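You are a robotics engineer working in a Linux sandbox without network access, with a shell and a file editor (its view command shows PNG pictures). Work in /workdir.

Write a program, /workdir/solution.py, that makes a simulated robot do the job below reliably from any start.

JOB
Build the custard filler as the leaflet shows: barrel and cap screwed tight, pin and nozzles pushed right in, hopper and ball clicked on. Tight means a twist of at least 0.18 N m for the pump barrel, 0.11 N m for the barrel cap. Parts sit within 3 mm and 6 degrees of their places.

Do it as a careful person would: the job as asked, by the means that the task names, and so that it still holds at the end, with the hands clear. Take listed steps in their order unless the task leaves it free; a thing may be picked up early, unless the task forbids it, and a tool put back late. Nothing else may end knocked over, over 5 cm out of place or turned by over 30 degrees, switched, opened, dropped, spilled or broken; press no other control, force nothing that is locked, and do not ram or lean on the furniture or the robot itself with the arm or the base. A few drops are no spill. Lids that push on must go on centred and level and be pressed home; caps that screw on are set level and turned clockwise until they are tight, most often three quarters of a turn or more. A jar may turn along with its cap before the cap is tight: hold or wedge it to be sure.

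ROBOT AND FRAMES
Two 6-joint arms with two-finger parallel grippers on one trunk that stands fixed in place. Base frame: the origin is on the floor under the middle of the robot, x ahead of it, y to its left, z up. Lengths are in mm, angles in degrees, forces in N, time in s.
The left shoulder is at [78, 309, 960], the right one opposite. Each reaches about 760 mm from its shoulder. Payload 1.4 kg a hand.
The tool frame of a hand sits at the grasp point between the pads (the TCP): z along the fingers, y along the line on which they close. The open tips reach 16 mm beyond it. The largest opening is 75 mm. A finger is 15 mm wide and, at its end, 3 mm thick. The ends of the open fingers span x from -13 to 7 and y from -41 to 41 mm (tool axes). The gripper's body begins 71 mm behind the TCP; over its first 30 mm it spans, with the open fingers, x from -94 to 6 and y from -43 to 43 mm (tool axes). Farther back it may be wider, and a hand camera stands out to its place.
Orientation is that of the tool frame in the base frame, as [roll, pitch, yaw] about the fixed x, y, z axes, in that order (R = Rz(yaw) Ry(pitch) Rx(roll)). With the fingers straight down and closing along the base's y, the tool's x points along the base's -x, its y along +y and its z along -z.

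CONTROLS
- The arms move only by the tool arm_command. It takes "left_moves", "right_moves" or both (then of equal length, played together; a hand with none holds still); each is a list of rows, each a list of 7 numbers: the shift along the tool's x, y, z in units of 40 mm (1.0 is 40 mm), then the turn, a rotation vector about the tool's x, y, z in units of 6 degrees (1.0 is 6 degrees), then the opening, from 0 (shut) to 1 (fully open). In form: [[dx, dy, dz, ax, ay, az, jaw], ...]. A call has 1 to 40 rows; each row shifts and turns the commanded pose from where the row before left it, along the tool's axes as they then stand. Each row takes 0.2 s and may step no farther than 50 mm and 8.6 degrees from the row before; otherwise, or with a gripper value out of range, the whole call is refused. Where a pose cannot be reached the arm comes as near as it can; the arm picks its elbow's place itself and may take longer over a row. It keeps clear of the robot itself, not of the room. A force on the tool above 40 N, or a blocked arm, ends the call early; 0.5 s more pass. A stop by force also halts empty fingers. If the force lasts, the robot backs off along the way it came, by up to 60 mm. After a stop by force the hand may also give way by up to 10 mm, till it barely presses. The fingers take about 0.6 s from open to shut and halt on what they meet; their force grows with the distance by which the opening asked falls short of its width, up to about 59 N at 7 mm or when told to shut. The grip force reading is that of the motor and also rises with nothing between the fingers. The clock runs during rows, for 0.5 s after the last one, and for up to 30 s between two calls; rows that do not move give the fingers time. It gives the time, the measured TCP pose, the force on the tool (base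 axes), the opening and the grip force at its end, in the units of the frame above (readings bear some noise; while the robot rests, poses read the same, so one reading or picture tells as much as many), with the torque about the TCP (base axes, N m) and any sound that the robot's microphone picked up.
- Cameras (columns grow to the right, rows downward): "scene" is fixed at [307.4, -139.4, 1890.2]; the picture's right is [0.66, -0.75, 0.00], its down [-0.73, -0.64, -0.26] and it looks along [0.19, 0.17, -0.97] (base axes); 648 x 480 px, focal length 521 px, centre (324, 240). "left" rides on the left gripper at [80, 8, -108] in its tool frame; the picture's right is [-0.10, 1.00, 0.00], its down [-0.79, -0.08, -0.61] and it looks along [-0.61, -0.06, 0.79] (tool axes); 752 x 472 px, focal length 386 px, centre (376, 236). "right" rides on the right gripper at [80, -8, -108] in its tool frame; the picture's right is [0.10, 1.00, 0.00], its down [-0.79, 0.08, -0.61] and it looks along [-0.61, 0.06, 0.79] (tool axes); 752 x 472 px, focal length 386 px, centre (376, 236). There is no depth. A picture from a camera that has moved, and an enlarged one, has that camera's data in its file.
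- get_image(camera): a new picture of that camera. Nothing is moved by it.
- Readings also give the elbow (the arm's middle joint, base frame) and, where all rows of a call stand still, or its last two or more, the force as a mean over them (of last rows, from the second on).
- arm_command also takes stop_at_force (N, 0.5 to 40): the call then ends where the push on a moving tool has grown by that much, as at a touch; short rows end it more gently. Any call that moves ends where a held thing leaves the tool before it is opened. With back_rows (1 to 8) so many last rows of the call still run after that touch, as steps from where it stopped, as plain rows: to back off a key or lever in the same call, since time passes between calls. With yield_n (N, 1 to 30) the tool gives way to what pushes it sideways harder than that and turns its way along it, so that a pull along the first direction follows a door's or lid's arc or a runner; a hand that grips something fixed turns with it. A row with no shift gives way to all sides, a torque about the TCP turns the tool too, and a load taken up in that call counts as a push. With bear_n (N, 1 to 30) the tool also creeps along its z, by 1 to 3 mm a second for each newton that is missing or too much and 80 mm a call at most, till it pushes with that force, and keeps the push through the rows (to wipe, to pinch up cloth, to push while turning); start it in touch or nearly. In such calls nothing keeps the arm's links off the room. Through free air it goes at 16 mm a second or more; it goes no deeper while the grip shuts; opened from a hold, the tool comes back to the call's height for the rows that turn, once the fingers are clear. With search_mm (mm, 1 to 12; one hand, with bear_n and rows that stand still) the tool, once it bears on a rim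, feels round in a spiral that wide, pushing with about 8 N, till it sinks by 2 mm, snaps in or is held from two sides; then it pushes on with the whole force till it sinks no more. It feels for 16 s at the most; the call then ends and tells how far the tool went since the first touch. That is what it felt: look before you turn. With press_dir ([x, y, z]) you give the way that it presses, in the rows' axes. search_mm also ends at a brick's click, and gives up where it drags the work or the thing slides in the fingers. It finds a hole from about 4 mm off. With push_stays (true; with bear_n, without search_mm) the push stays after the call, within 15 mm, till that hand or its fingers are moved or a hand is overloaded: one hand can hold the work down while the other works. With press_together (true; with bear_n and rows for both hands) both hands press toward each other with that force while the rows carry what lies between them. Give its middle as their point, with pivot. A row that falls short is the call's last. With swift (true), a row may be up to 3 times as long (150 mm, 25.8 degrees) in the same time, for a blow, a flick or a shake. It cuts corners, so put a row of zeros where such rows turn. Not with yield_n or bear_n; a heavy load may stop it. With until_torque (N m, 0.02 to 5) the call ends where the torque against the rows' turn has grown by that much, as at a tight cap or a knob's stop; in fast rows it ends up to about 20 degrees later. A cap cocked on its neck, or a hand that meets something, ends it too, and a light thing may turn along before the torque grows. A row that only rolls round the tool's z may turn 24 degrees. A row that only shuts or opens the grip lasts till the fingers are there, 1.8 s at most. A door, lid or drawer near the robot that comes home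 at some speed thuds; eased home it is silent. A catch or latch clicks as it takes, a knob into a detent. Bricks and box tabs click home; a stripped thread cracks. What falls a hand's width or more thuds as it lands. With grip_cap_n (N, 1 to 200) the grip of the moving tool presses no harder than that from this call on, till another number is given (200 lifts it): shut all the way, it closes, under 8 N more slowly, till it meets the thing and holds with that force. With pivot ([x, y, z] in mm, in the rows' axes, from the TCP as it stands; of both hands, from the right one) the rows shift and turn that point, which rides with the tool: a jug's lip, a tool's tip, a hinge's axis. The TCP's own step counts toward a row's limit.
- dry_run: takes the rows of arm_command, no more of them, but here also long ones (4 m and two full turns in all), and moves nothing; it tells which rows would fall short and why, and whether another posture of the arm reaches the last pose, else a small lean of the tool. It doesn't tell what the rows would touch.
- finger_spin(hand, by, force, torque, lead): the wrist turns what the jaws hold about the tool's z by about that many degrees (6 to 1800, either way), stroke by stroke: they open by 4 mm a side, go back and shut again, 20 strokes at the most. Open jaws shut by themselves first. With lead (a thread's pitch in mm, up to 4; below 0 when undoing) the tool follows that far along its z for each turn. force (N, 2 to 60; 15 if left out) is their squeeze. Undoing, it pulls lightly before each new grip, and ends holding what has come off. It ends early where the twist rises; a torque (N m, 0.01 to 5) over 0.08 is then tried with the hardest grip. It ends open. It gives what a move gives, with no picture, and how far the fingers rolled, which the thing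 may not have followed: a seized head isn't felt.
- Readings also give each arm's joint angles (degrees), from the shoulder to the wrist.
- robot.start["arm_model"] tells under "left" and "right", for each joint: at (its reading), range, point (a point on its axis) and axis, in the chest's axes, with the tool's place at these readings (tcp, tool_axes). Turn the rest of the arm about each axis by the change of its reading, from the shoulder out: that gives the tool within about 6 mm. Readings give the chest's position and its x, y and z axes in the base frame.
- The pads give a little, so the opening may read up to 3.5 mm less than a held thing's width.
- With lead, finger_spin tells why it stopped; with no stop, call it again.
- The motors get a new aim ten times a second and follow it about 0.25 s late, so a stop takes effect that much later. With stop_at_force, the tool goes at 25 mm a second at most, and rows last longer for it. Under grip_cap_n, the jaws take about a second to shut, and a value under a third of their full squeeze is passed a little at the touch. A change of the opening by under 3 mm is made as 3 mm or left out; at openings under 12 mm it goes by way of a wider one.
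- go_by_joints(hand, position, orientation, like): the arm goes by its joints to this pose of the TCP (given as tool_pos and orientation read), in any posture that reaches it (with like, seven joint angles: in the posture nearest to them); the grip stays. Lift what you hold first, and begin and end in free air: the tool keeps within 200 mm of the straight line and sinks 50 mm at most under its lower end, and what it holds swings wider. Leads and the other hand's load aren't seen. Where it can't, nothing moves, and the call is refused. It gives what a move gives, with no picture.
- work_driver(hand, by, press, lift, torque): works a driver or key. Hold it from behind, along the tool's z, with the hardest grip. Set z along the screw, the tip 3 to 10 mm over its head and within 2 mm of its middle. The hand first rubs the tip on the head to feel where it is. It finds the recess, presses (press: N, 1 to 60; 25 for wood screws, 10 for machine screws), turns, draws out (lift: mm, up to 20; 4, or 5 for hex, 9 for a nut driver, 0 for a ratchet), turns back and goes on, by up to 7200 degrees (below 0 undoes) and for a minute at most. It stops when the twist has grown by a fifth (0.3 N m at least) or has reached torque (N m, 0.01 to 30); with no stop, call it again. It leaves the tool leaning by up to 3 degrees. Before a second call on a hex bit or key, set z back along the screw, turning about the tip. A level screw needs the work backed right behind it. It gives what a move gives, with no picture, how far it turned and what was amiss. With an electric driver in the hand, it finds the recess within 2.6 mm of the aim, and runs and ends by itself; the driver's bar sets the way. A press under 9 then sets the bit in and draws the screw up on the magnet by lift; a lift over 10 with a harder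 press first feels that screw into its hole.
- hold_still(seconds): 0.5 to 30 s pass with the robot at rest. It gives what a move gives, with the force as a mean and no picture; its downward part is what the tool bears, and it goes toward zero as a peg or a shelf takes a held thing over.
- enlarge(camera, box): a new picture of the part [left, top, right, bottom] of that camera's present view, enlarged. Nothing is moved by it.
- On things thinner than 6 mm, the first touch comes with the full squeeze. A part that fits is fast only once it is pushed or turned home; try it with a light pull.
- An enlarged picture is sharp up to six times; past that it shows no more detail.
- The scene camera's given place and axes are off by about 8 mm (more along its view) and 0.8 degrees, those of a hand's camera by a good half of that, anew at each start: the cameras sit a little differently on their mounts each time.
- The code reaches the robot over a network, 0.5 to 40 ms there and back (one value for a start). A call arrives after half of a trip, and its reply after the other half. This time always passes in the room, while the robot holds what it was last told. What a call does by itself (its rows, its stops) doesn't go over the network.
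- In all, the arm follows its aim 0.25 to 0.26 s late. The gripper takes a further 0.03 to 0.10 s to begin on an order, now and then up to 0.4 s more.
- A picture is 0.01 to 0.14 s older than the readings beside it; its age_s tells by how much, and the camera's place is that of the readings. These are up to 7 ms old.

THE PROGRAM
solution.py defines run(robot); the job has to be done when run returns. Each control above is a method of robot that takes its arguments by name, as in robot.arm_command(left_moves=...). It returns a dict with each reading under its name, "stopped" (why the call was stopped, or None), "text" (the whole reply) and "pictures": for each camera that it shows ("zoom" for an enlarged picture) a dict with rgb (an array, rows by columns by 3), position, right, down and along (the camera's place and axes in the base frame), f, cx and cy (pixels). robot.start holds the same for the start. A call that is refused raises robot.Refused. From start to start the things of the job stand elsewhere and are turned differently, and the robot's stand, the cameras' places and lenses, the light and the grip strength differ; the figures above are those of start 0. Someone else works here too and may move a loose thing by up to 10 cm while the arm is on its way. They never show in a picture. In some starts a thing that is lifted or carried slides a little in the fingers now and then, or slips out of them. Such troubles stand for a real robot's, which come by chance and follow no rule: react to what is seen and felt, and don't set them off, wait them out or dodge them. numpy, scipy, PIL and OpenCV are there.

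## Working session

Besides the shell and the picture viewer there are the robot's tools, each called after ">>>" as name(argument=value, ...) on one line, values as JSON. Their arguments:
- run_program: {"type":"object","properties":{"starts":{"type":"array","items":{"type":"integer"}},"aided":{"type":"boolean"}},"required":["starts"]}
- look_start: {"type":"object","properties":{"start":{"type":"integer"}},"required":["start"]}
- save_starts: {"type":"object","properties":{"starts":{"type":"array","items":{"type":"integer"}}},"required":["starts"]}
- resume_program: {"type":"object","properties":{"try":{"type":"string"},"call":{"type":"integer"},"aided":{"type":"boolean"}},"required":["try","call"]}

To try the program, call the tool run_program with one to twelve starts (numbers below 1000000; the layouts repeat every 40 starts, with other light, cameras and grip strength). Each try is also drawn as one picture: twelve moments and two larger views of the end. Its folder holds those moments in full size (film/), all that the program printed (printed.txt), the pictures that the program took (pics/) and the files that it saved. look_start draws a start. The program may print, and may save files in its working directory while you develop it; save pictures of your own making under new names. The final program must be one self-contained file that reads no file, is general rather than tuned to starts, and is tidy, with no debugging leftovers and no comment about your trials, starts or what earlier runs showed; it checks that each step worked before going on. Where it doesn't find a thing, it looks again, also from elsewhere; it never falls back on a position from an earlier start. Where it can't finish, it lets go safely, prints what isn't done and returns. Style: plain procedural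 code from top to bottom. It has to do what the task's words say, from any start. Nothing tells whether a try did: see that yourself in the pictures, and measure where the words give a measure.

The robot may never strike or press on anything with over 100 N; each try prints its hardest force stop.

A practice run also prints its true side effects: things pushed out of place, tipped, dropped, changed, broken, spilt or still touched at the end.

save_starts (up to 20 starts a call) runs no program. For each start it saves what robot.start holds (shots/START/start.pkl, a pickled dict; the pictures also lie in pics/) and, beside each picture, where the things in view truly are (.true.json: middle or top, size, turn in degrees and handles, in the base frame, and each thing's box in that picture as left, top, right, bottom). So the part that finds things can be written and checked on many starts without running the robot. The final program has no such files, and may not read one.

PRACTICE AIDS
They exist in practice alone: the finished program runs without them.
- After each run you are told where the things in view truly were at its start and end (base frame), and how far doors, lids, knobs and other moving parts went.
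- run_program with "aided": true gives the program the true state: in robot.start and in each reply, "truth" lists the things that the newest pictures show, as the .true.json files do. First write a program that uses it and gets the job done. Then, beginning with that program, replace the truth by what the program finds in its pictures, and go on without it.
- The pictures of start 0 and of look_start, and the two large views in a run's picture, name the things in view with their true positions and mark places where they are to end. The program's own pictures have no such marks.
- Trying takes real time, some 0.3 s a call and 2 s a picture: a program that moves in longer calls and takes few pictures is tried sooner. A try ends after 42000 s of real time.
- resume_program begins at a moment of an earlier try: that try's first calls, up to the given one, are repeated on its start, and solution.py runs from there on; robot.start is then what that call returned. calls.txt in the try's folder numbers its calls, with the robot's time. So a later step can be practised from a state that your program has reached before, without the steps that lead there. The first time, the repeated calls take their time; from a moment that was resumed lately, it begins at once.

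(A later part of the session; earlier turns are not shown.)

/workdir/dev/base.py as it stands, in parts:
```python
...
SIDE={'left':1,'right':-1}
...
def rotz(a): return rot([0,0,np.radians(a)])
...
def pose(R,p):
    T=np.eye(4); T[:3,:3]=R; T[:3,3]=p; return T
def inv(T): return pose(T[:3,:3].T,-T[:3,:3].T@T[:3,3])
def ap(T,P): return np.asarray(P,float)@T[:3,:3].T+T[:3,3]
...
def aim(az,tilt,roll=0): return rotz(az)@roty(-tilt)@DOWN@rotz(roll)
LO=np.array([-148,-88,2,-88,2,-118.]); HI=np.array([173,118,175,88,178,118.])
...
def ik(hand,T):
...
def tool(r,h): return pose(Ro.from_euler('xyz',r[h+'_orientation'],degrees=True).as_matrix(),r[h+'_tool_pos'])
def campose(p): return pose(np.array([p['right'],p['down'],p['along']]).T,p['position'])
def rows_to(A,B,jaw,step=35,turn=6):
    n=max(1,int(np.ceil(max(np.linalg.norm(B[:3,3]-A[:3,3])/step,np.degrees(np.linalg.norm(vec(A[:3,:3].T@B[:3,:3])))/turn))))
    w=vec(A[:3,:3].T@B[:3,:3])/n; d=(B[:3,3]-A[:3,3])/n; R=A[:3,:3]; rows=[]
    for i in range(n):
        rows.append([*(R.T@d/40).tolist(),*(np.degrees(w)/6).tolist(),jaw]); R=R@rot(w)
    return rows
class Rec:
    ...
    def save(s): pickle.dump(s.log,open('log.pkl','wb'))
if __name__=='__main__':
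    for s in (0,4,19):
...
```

```bash
cd /workdir; ls runs; ls runs/003_start0 runs/003_start0/pics; cut -c1-190 runs/003_start0/printed.txt; head -5 runs/003_start0/calls.txt
```

```text
001_start0
003_start0
runs/003_start0:
calls.txt
film
film.png
log.pkl
pics
printed.txt
solution.py

runs/003_start0/pics:
000_left.json
000_left.png
000_right.json
000_right.png
000_scene.json
000_scene.png
041_right.json
041_right.png
042_left.json
042_left.png
043_scene.json
043_scene.png
044_zoom.json
044_zoom.png
/workdir/runs/003_start0
go t 0.8 err [ 0.1 -0.1  0. ] [0.1 0.  0. ] F [-0.9, -0.5, 0.0] [-0.05, 0.0, 0.02] None [] 0.59 [23.8, 3.5, 0.0, 96.3, 79.9, 89.5, 23.8] [23.8   3.53 96.28 79.85 89.49 23.8 ]
time: 0.8
left_tool_pos: [283.6, 435.5, 998.2]
left_orientation: [179.1, 0.2, -179.8]
left_force: [0.1, 0.4, 0.4]
left_mean force: [0.1, -0.51, 0.13]
left_ft_torque: [-0.02, 0.03, 0.02]
left_finger_gap: 74.9
left_grasp_force: 0.0
left_joint angles: [-26.5, 5.7, 0.0, 94.5, 79.3, 90.7, -26.3]
left_elbow: [101.0, 320.9, 1223.1]
right_tool_pos: [280.1, -181.9, 1000.5]
right_orientation: [179.4, 0.1, -180.0]
right_force: [-0.9, -0.5, 0.0]
right_mean force: [-0.57, 0.18, -0.06]
right_ft_torque: [-0.05, 0.0, 0.02]
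right_finger_gap: 74.9
right_grasp_force: 0.0
right_joint angles: [23.8, 3.5, 0.0, 96.3, 79.9, 89.5, 23.8]
right_elbow: [93.1, -285.0, 1222.9]
right joints allow a turn about the tool's z of: [90.0, -150.0]
chest position: [-0.1, 0.1, 959.9]
chest axes: [[1.0, 0.0, 0.0], [0.0, 1.0, 0.0], [0.0, 0.0, 1.0]]
go t 2.9 err [-2.1 -2.9  1.6] [ 0.07  0.04 -0.64] F [-3.7, -1.7, -2.3] [-0.02, 0.02, -0.04] None [] 1.51 [29.6, 24.1, 0.0, 74.5, 46.5, 90.1, 0.2] [29.57 24.02 74.62 46.37 90.05  0.22]
go t 3.6 err [-1.9 -2.6  2.4] [ 0.12 -0.05 -0.64] F [-2.5, -1.5, -1.2] [0.02, 0.03, -0.03] None [] 0.49 [29.6, 24.1, 0.0, 74.4, 46.5, 90.1, 0.2] [29.59 24.02 74.48 46.41 90.07  0.24]
go t 4.4 err [-1.9 -2.5  2.5] [ 0.12 -0.05 -0.64] F [-2.0, -2.0, -1.2] [-0.03, -0.01, -0.01] None [] 0.49 [29.6, 24.1, 0.0, 74.4, 46.5, 90.1, 0.2] [29.6  24.03 74.43 46.44 90.07  0.25]
go t 5.1 err [-1.8 -2.5  2.5] [ 0.12 -0.05 -0.64] F [-2.6, -1.8, -0.7] [0.0, -0.01, -0.07] None [] 0.5 [29.6, 24.1, 0.0, 74.4, 46.5, 90.1, 0.2] [29.59 24.05 74.4  46.44 90.07  0.24]
[1, 0, 0] 1
go t 5.8 err [-2.4 -2.   2. ] [ 0.05 -0.09 -0.6 ] F [-2.1, -1.4, -0.9] [-0.05, -0.01, -0.01] None [] 0.65 [29.6, 24.3, 0.0, 74.2, 46.5, 90.1, 0.2] [29.62 24.3  74.17 46.44 90.13  0.18]
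go t 6.6 err [-1.3 -1.1  1.3] [ 0.1  -0.17 -0.5 ] F [-2.7, -1.4, -1.7] [-0.02, -0.03, -0.01] None [] 0.5 [29.5, 24.8, 0.0, 73.5, 46.4, 90.0, 0.1] [29.54 24.85 73.57 46.38 90.02  0.03]
go t 7.3 err [-1.4 -0.8  2.5] [ 0.2  -0.35 -0.5 ] F [-2.5, -1.2, -1.9] [-0.02, 0.02, -0.04] None [] 0.51 [29.5, 25.0, 0.0, 73.1, 46.5, 90.0, 0.0] [29.48 25.02 73.13 46.45 89.99 -0.02]
go t 8.0 err [-0.7 -0.4  2.8] [ 0.25 -0.43 -0.4 ] F [-3.6, -1.9, -1.7] [0.02, -0.03, -0.03] None [] 0.52 [29.4, 25.5, 0.0, 72.5, 46.6, 89.9, -0.2] [29.37 25.46 72.47 46.57 89.86 -0.19]
go t 8.8 err [-1.1 -0.2  2. ] [ 0.25 -0.43 -0.3 ] F [-2.9, -1.0, -1.4] [-0.01, -0.01, -0.03] None [] 0.55 [29.3, 25.7, 0.0, 72.2, 46.6, 89.8, -0.3] [29.3  25.71 72.29 46.5  89.77 -0.32]
[1, 0, 0] -1
go t 9.5 err [0.  0.3 2.2] [ 0.25 -0.43 -0.3 ] F [-1.3, -1.0, -1.0] [-0.01, -0.02, -0.02] None [] 0.55 [29.4, 25.7, 0.0, 72.2, 46.6, 89.8, -0.3] [29.39 25.69 72.28 46.54 89.82 -0.25]
go t 10.2 err [1.2 0.6 2.5] [ 0.25 -0.43 -0.3 ] F [1.5, 1.4, 0.6] [0.01, -0.01, -0.03] None [] 0.51 [29.4, 25.7, 0.0, 72.2, 46.6, 89.8, -0.3] [29.44 25.67 72.24 46.59 89.85 -0.21]
go t 11.1 err [2.6 0.1 2. ] [ 0.2  -0.35 -0.3 ] F [3.8, 0.6, 1.8] [-0.01, -0.01, 0.01] None [] 0.79 [29.4, 25.7, 0.0, 72.3, 46.6, 89.8, -0.3] [29.39 25.67 72.31 46.62 89.82 -0.25]
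go t 11.8 err [ 1.9  0.1 -1.7] [-0.1   0.17 -0.2 ] F [2.2, 1.0, 0.7] [-0.03, -0.03, -0.01] None [] 0.48 [29.5, 25.7, 0.0, 72.9, 46.6, 89.8, -0.2] [29.52 25.71 72.85 46.64 89.84 -0.23]
go t 12.6 err [ 1.5 -0.4 -5.1] [-0.35  0.61 -0.1 ] F [2.6, 1.0, 0.5] [-0.02, 0.01, -0.04] None [] 1.81 [29.6, 25.6, 0.0, 73.5, 46.5, 89.9, -0.2] [29.58 25.67 73.49 46.55 89.82 -0.27]
[0, 1, 0] 1
go t 13.3 err [ 1.4 -1.6 -5.1] [-0.35  0.61 -0.1 ] F [1.5, 0.9, 0.6] [-0.03, 0.0, -0.02] None [] 0.49 [29.6, 25.6, 0.0, 73.5, 46.5, 89.9, -0.2] [29.62 25.68 73.47 46.55 89.84 -0.23]
go t 14.0 err [ 1.1 -2.7 -5.2] [-0.35  0.61 -0.1 ] F [1.8, 0.4, 0.3] [-0.03, -0.01, 0.01] None [] 0.5 [29.7, 25.7, 0.0, 73.5, 46.5, 89.9, -0.2] [29.69 25.66 73.51 46.52 89.88 -0.18]
go t 14.8 err [ 0.7 -3.3 -5.2] [-0.35  0.61  0.  ] F [0.7, -0.3, 0.5] [-0.05, 0.0, 0.01] None [] 0.47 [29.8, 25.7, 0.0, 73.5, 46.5, 89.9, -0.2] [29.8  25.69 73.48 46.53 89.89 -0.16]
go t 15.5 err [ 0.2 -3.7 -5.1] [-0.35  0.61  0.1 ] F [-0.4, -0.7, -0.7] [-0.01, -0.01, 0.03] None [] 0.54 [29.9, 25.7, 0.0, 73.5, 46.5, 89.9, -0.2] [29.95 25.72 73.41 46.57 89.92 -0.12]
go t 16.2 err [ 0.5 -3.8 -3.3] [-0.2   0.35  0.3 ] F [-1.9, -0.9, -1.5] [0.03, -0.02, 0.05] None [] 0.62 [30.1, 25.7, 0.0, 73.2, 46.6, 89.9, -0.1] [30.07 25.7  73.16 46.55 89.87 -0.19]
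[0, 1, 0] -1
go t 17.0 err [ 0.5 -2.3 -3.1] [-0.2   0.35  0.3 ] F [-0.4, -0.1, 0.0] [0.0, -0.01, -0.03] None [] 0.52 [30.1, 25.7, 0.0, 73.2, 46.6, 89.9, -0.2] [30.07 25.7  73.1  46.6  89.87 -0.19]
go t 17.7 err [ 0.6 -0.9 -3. ] [-0.2   0.35  0.3 ] F [1.0, 0.3, 0.1] [-0.05, -0.01, 0.04] None [] 0.51 [30.1, 25.6, 0.0, 73.2, 46.6, 89.9, -0.2] [30.05 25.71 73.06 46.63 89.86 -0.21]
go t 18.4 err [ 1.  -0.3 -3. ] [-0.2   0.35  0.2 ] F [1.3, 1.1, 0.8] [0.01, 0.01, -0.02] None [] 0.51 [29.9, 25.6, 0.0, 73.2, 46.6, 89.9, -0.2] [29.93 25.68 73.1  46.61 89.85 -0.22]
go t 19.2 err [ 1.3  0.7 -2.9] [-0.15  0.26  0.1 ] F [2.2, 1.4, 0.3] [0.02, 0.0, 0.03] None [] 0.5 [29.9, 25.6, 0.0, 73.2, 46.6, 89.9, -0.2] [29.87 25.59 73.26 46.45 89.87 -0.19]
go t 19.9 err [ 0.7  1.  -4.7] [-0.35  0.61  0.1 ] F [2.0, 2.0, 1.5] [0.01, 0.0, -0.02] None [] 0.44 [29.8, 25.6, 0.0, 73.5, 46.6, 89.8, -0.2] [29.77 25.68 73.38 46.64 89.81 -0.28]
[0, 0, 1] 1
go t 20.6 err [ 0.6  1.2 -6.3] [-0.35  0.61  0.1 ] F [2.3, 1.0, -0.4] [-0.01, -0.01, 0.02] None [] 0.43 [29.8, 25.6, 0.0, 73.5, 46.6, 89.9, -0.2] [29.8  25.68 73.41 46.62 89.83 -0.25]
go t 21.4 err [ 0.4  0.7 -7.9] [-0.4   0.69 -0.  ] F [-0.1, 0.1, -0.7] [-0.01, 0.02, -0.01] None [] 0.61 [29.8, 25.6, 0.0, 73.5, 46.7, 89.8, -0.2] [29.77 25.67 73.4  46.73 89.87 -0.19]
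go t 22.1 err [-0.4  0.6 -9.3] [-0.45  0.78  0.1 ] F [-0.4, 0.6, -1.2] [0.03, -0.02, -0.05] None [] 0.46 [29.8, 25.6, 0.0, 73.5, 46.8, 89.9, -0.2] [29.79 25.59 73.46 46.86 89.83 -0.25]
go t 22.8 err [ 0.3  1.7 -6.1] [-0.25  0.43  0.1 ] F [2.8, 1.4, 0.8] [0.03, -0.01, 0.02] None [] 0.48 [29.9, 25.6, 0.0, 72.6, 47.4, 89.9, -0.2] [29.87 25.58 72.56 47.37 89.87 -0.19]
go t 23.6 err [ 0.3  0.7 -6.7] [-0.3   0.52  0.1 ] F [-2.2, -1.1, -3.1] [0.04, -0.06, 0.0] None [] 0.49 [29.8, 25.6, 0.0, 72.3, 47.7, 89.9, -0.2] [29.76 25.58 72.31 47.71 89.81 -0.28]
[0, 0, 1] -1
go t 24.3 err [ 0.4  0.7 -5. ] [-0.3   0.52  0.1 ] F [0.4, 0.6, 0.1] [0.03, 0.05, -0.02] None [] 0.49 [29.8, 25.6, 0.0, 72.3, 47.7, 89.8, -0.2] [29.75 25.6  72.23 47.77 89.8  -0.29]
go t 25.0 err [ 0.3  0.7 -3.4] [-0.25  0.43  0.1 ] F [3.5, 1.8, 1.2] [0.05, 0.01, 0.0] None [] 0.48 [29.8, 25.6, 0.0, 72.3, 47.7, 89.9, -0.2] [29.76 25.48 72.42 47.6  89.81 -0.28]
go t 25.8 err [-0.2  0.4 -4.8] [-0.4   0.69  0.1 ] F [2.3, 1.7, 1.1] [0.0, 0.02, -0.03] None [] 0.49 [29.8, 25.6, 0.0, 72.8, 47.4, 89.9, -0.2] [29.76 25.57 72.84 47.39 89.81 -0.28]
go t 26.5 err [ 0.2  0.8 -3.2] [-0.3   0.52  0.1 ] F [2.5, 1.6, 0.8] [-0.02, 0.04, 0.01] None [] 0.69 [29.8, 25.6, 0.0, 72.9, 47.2, 89.9, -0.2] [29.78 25.51 72.99 47.11 89.82 -0.27]
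go t 27.2 err [-0.1  0.3 -4.5] [-0.4   0.69 -0.  ] F [1.8, 2.2, 0.2] [-0.01, 0.02, -0.06] None [] 0.54 [29.7, 25.5, 0.0, 73.5, 46.7, 89.8, -0.2] [29.75 25.52 73.53 46.75 89.86 -0.2 ]
dict_keys(['stopped', 'text', 'taken', 'pictures']) 1.1368811130523682
dict_keys(['stopped', 'text', '2.00 times; it has an f, cx and cy of its own', 'pictures']) 0.6432828903198242
every row is in reach
1 0.8 s arm_command
2 2.9 s arm_command
3 3.6 s arm_command
4 4.4 s arm_command
5 5.1 s arm_command
```

```bash
cd /workdir; cat > solution.py <<'EOF'
import sys, os, json
sys.path.insert(0,'/workdir/dev')
from base import *
np.set_printoptions(precision=2,suppress=True,linewidth=200)
def run(robot):
    R=Rec(robot)
    C={h:tool(R.last,h) for h in SIDE}
    def go(h,B,jaw=1.0,**k):
        R.arm_command(**{h+'_moves':rows_to(C[h],B,jaw)+[[0,0,0,0,0,0,jaw]]},**k); C[h]=B.copy()
        if R.last['stopped']: print('STOP',R.last['stopped'])
    b=[t for t in robot.start['truth'] if t['name']=='filler body'][0]
    B=pose(rotz(b['yaw']),[*b['centre'][:2],752])
    def proj(p,P):
        d=ap(inv(campose(p)),P); return d[:2]/d[2]*p['f']+[p['cx'],p['cy']]
    home={h:C[h].copy() for h in SIDE}
    go('right',pose(aim(-30,0),[260,-480,1020]))
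    sc=robot.start['pictures']['scene']
    for P in [(-83,45,70),(-4,45,190),(66,45,70),(57,-30,20),(-400,115,70),(-238,114,10),(-398,3,35),(-308,3,10),(-217,3,35),(-365,-86,10),(-217,-86,10),(228,50,10),(222,136,10),(372,137,20),(238,-49,20),(348,-10,20)]:
        u=proj(sc,ap(B,P)); x=np.clip(u[0]-54,0,648-108); y=np.clip(u[1]-40,0,400)
        R.enlarge(camera='scene',box=[x,y,x+108,y+80])
    def view(h,P,tilt,daz,dist,zooms=1,jaw=1.0):
        W=ap(B,P); d=W[:2]-[60,300*SIDE[h]]; az=np.degrees(np.arctan2(d[1],d[0]))+daz
        Rt=aim(az,tilt); ray=np.array([-0.52,0,0.854]); T=pose(Rt,W-Rt@(ray*dist+[80,0,-108]))
        q=ik(h,T)
        if q is None or (q<LO+2).any() or (q>HI-2).any(): print('unreachable',h,P,tilt,daz,dist,q); return
        go(h,T,jaw); R.get_image(camera=h); print(len(R.log),h,P,tilt,daz,dist,T[:3,3])
        if zooms: R.enlarge(camera=h,box=[188,80,564,316])
    go('right',pose(aim(20,20),[400,-200,1000]))
    view('right',(0,20,70),25,0,380)
    view('right',(0,20,70),45,0,330)
    view('right',(66,45,70),35,0,240)
    view('right',(57,10,35),35,-25,240)
    view('right',(57,10,35),20,0,260)
    view('right',(-4,45,190),50,0,240)
    view('right',(-4,45,190),45,-25,240)
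    go('right',pose(aim(20,20),[400,-200,950]))
    view('right',(228,50,10),25,0,240)
    view('right',(238,-49,20),15,0,240)
    view('right',(238,-49,20),25,-40,240)
    view('right',(222,136,10),35,0,240)
    view('right',(372,137,20),35,0,240)
    view('right',(340,50,15),35,0,240)
    view('right',(348,-45,20),20,30,240)
    go('right',pose(aim(-30,0),[260,-480,1020]))
    go('left',pose(aim(-20,20),[400,250,1000]))
    view('left',(0,20,70),25,0,380)
    view('left',(0,20,70),45,0,330)
    view('left',(-83,45,70),35,0,240)
    view('left',(-4,45,190),45,20,240)
    go('left',pose(aim(-20,20),[400,250,950]))
    view('left',(-217,-86,10),25,0,240)
    view('left',(-365,-86,10),25,0,240)
    view('left',(-217,3,35),35,0,250)
    view('left',(-308,3,10),35,0,240)
    view('left',(-238,114,10),30,0,280)
    view('left',(-398,3,35),35,0,250)
    view('left',(-400,115,70),40,0,300)
    go('left',pose(aim(0,20),[400,350,1000]))
    for jaw in (1,0.6,0.3,0):
        go('left',C['left'],jaw); R.get_image(camera='left'); print(len(R.log),R.last['left_finger_gap'])
    # look at the left hand with the right camera
    go('left',pose(aim(0,0),[400,150,1020]))
    go('right',pose(aim(80,50),[330,-100,1100]))
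    R.get_image(camera='right'); R.get_image(camera='scene')
    R.save()
EOF
```

```text
(no output)
```

>>> run_program(starts=[0], aided=true)

```text
start 0: the program ran to its end; ended at 70 s after 110 calls; force stops 0; side effects: none; picture: runs/004_start0/film.png
truly, at the start (base frame, mm): filler body middle [510.0, 40.0, 855.0], turned -91.0 degrees; valve cone middle [428.0, 288.0, 764.0], turned -91.0 degrees; seal ring middle [429.0, 448.0, 763.0], turned -91.0 degrees; valve cone middle [427.0, 228.0, 764.0], turned -91.0 degrees; seal ring middle [428.0, 363.0, 763.0], turned -91.0 degrees; return spring middle [558.0, -153.0, 767.0], turned -91.0 degrees; piston middle [517.0, 258.0, 788.0], turned -91.0 degrees; dose collar middle [558.0, -223.0, 759.0], turned -91.0 degrees; pump handle middle [642.0, -334.0, 776.0], turned -91.0 degrees; pivot pin middle [460.0, -307.0, 772.0], turned -91.0 degrees; drip catcher middle [643.0, -184.0, 761.0], turned -91.0 degrees; filling nozzle middle [458.0, -162.0, 772.0], turned -91.0 degrees; filling nozzle middle [458.0, -232.0, 772.0], turned -91.0 degrees; hopper top middle [628.0, 276.0, 767.0], turned -91.0 degrees; pump barrel middle [519.0, 438.0, 789.0], turned -91.0 degrees; barrel cap middle [518.0, 348.0, 761.0], turned -91.0 degrees
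truly, at the end (base frame, mm): filler body middle [510.0, 40.0, 855.0], turned -91.0 degrees; valve cone middle [428.0, 288.0, 764.0], turned -91.0 degrees; seal ring middle [429.0, 448.0, 763.0], turned -91.0 degrees; valve cone middle [427.0, 228.0, 764.0], turned -91.0 degrees; seal ring middle [428.0, 363.0, 763.0], turned -91.0 degrees; return spring middle [558.0, -153.0, 767.0], turned -91.0 degrees; piston middle [517.0, 258.0, 788.0], turned -91.0 degrees; dose collar middle [558.0, -223.0, 759.0], turned -91.0 degrees; pump handle middle [642.0, -334.0, 776.0], turned -91.0 degrees; pivot pin middle [460.0, -307.0, 772.0], turned -91.0 degrees; drip catcher middle [643.0, -184.0, 761.0], turned -91.0 degrees; filling nozzle middle [458.0, -162.0, 772.0], turned -91.0 degrees; filling nozzle middle [458.0, -232.0, 772.0], turned -91.0 degrees; hopper top middle [628.0, 276.0, 767.0], turned -91.0 degrees; pump barrel middle [519.0, 438.0, 789.0], turned -91.0 degrees; barrel cap middle [518.0, 348.0, 761.0], turned -91.0 degrees
20 right (0, 20, 70) 25 0 380 [369.45 -76.37 968.53]
23 right (0, 20, 70) 45 0 330 [377.88 -70.28 880.14]
26 right (66, 45, 70) 35 0 240 [473.07 -71.46 875.73]
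29 right (57, 10, 35) 35 -25 240 [427.31 -27.84 840.73]
32 right (57, 10, 35) 20 0 260 [441.64 -64.84 875.28]
35 right (-4, 45, 190) 50 0 240 [470.36 -15.51 970.01]
38 right (-4, 45, 190) 45 -25 240 [456.27  26.27 978.88]
42 right (228, 50, 10) 25 0 240 [ 476.41 -206.68  830.94]
45 right (238, -49, 20) 15 0 240 [ 390.67 -214.27  854.06]
48 right (238, -49, 20) 25 -40 240 [ 383.2  -162.03  840.94]
51 right (222, 136, 10) 35 0 240 [ 551.56 -202.33  815.73]
54 right (372, 137, 20) 35 0 240 [ 548.34 -328.88  825.73]
57 right (340, 50, 15) 35 0 240 [ 461.75 -300.67  820.73]
60 right (348, -45, 20) 20 30 240 [ 393.09 -343.62  847.79]
65 left (0, 20, 70) 25 0 380 [356.72 135.64 968.53]
68 left (0, 20, 70) 45 0 330 [365.82 130.59 880.14]
71 left (-83, 45, 70) 35 0 240 [469.54 153.33 875.73]
74 left (-4, 45, 190) 45 20 240 [455.66  56.15 978.88]
78 left (-217, -86, 10) 25 0 240 [346.74 267.62 830.94]
81 left (-365, -86, 10) 25 0 240 [351.98 383.91 830.94]
84 left (-217, 3, 35) 35 0 250 [415.77 266.44 844.74]
87 left (-308, 3, 10) 35 0 240 [426.56 338.31 815.73]
90 left (-238, 114, 10) 30 0 280 [505.87 281.14 842.75]
93 left (-398, 3, 35) 35 0 250 [422.75 408.75 844.74]
96 left (-400, 115, 70) 40 0 300 [482.76 401.95 886.68]
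100 74.9
102 45.0
104 22.9
106 0.0
```

```bash
cd /workdir; ls runs/004_start0/pics | grep png | tr '\n' ' '; cat > dev/mont.py <<'EOF'
import sys, cv2, numpy as np, glob, os
def mont(files,cols,out,scale=1.0):
    ims=[]
    for f in files:
        im=cv2.imread(f) if isinstance(f,str) else f
        if scale!=1: im=cv2.resize(im,None,fx=scale,fy=scale,interpolation=cv2.INTER_AREA)
        if isinstance(f,str): cv2.putText(im,os.path.basename(f)[:-4],(4,16),0,0.55,(0,255,255),2)
        ims.append(im)
    H=max(i.shape[0] for i in ims); W=max(i.shape[1] for i in ims)
    rows=(len(ims)+cols-1)//cols; g=np.zeros((rows*H,cols*W,3),np.uint8)
    for k,i in enumerate(ims): g[k//cols*H:k//cols*H+i.shape[0],k%cols*W:k%cols*W+i.shape[1]]=i
    cv2.imwrite(out,g)
if __name__=='__main__':
    run=glob.glob('/workdir/runs/%03d_*'%int(sys.argv[1]))[0]
    files=[glob.glob(run+'/pics/%03d_*.png'%int(n))[0] for n in sys.argv[4:]]
    mont(files,int(sys.argv[2]),'/workdir/view/m.png',float(sys.argv[3]))
EOF
python3 dev/mont.py 4 4 0.75 2 3 4 5 6 7 8 9 10 11 12 13 14 15 16 17
```

```text
000_left.png 000_right.png 000_scene.png 002_zoom.png 003_zoom.png 004_zoom.png 005_zoom.png 006_zoom.png 007_zoom.png 008_zoom.png 009_zoom.png 010_zoom.png 011_zoom.png 012_zoom.png 013_zoom.png 014_zoom.png 015_zoom.png 016_zoom.png 017_zoom.png 021_right.png 022_zoom.png 024_right.png 025_zoom.png 027_right.png 028_zoom.png 031_right.png 032_zoom.png 034_right.png 035_zoom.png 037_right.png 038_zoom.png 041_right.png 042_zoom.png 045_right.png 046_zoom.png 049_right.png 050_zoom.png 052_right.png 053_zoom.png 055_right.png 056_zoom.png 059_right.png 060_zoom.png 062_right.png 063_zoom.png 065_right.png 066_zoom.png 071_left.png 072_zoom.png 075_left.png 076_zoom.png 078_left.png 079_zoom.png 081_left.png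 082_zoom.png 086_left.png 087_zoom.png 089_left.png 090_zoom.png 092_left.png 093_zoom.png 096_left.png 097_zoom.png 099_left.png 100_zoom.png 102_left.png 103_zoom.png 105_left.png 106_zoom.png 110_left.png 112_left.png 114_left.png 116_left.png 120_right.png 121_scene.png 
```

View /workdir/view/m.png

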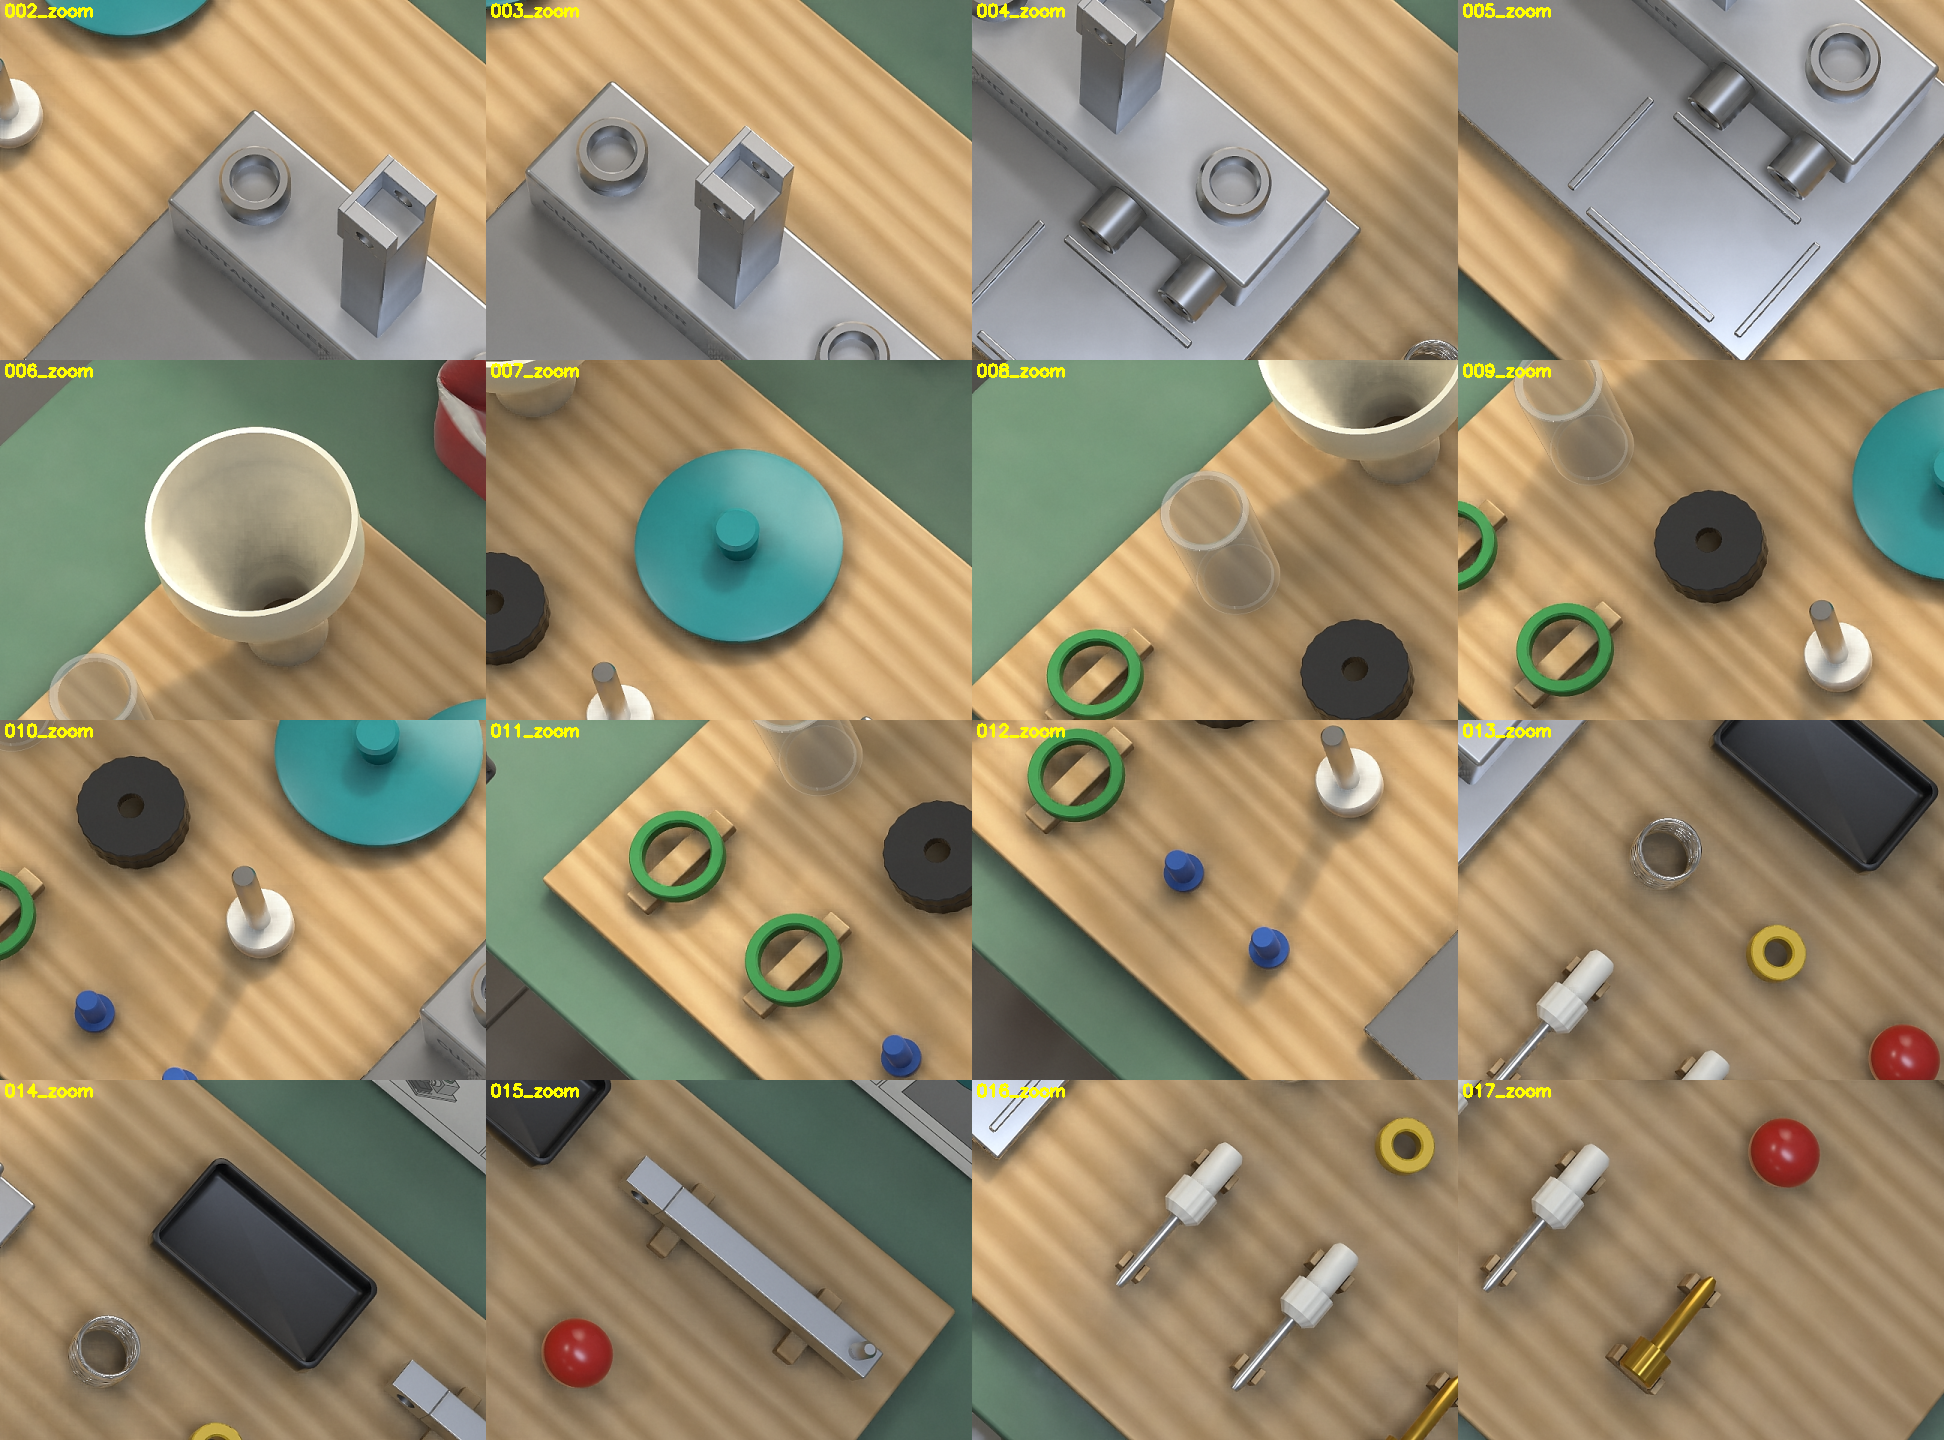

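```bash
cd /workdir; python3 dev/mont.py 4 3 0.85 21 24 27 31 34 37 41 75 78
```

```text
(no output)
```

View /workdir/view/m.png

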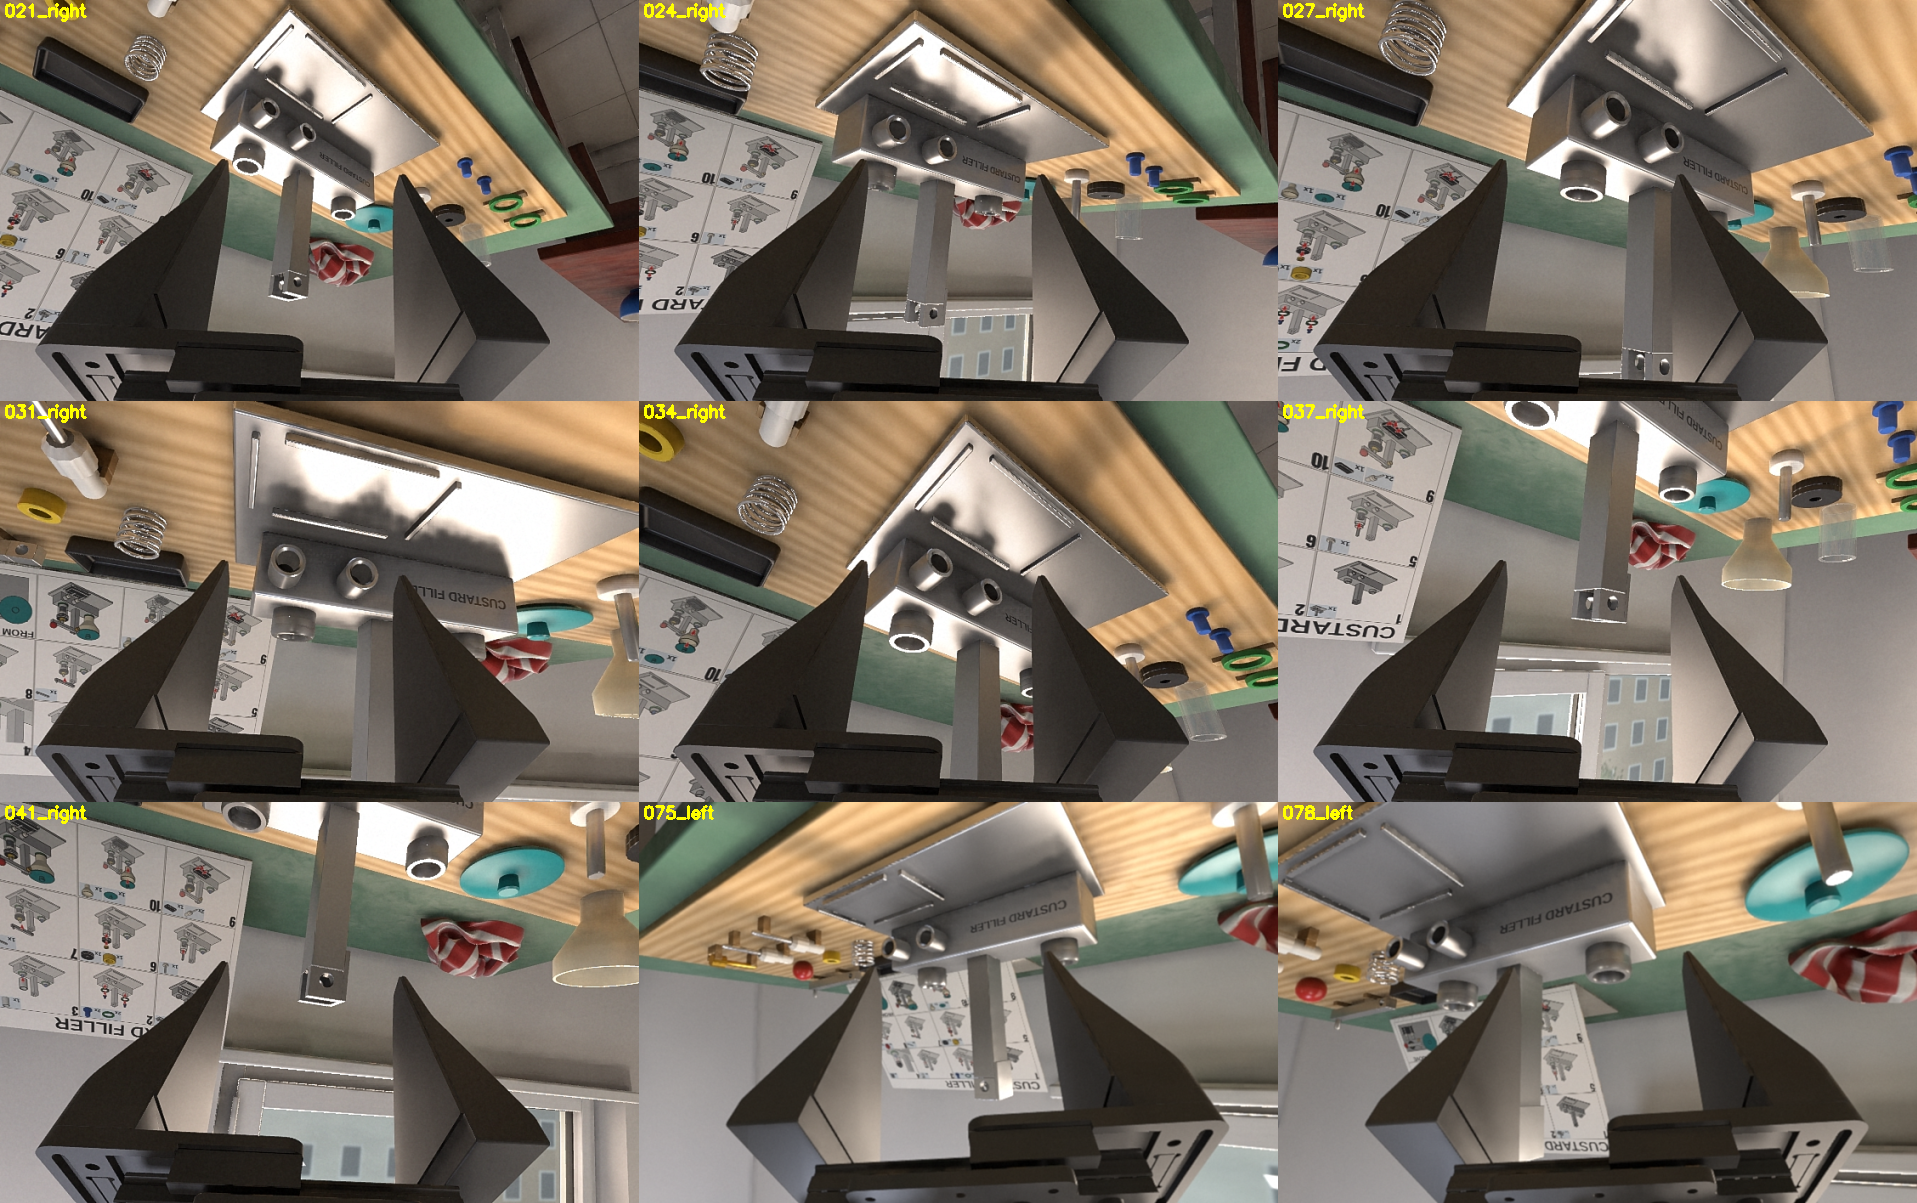

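```bash
cd /workdir; cat > dev/montf.py <<'EOF'
import sys, cv2, glob, os
from mont import mont
run=glob.glob('/workdir/runs/%03d_*'%int(sys.argv[1]))[0]
ims=[]
for n in sys.argv[4:]:
    f=glob.glob(run+'/pics/%03d_*.png'%int(n))[0]; im=cv2.imread(f)
    if im.shape[1]==752: im=im[::-1,::-1].copy()
    cv2.putText(im,os.path.basename(f)[:-4],(4,20),0,0.7,(0,255,255),2); ims.append(im)
mont(ims,int(sys.argv[2]),'/workdir/view/m.png',float(sys.argv[3]))
EOF
python3 dev/montf.py 4 3 0.85 28 32 38 46 50 53 60 63 66 93 97 103
```

```text
(no output)
```

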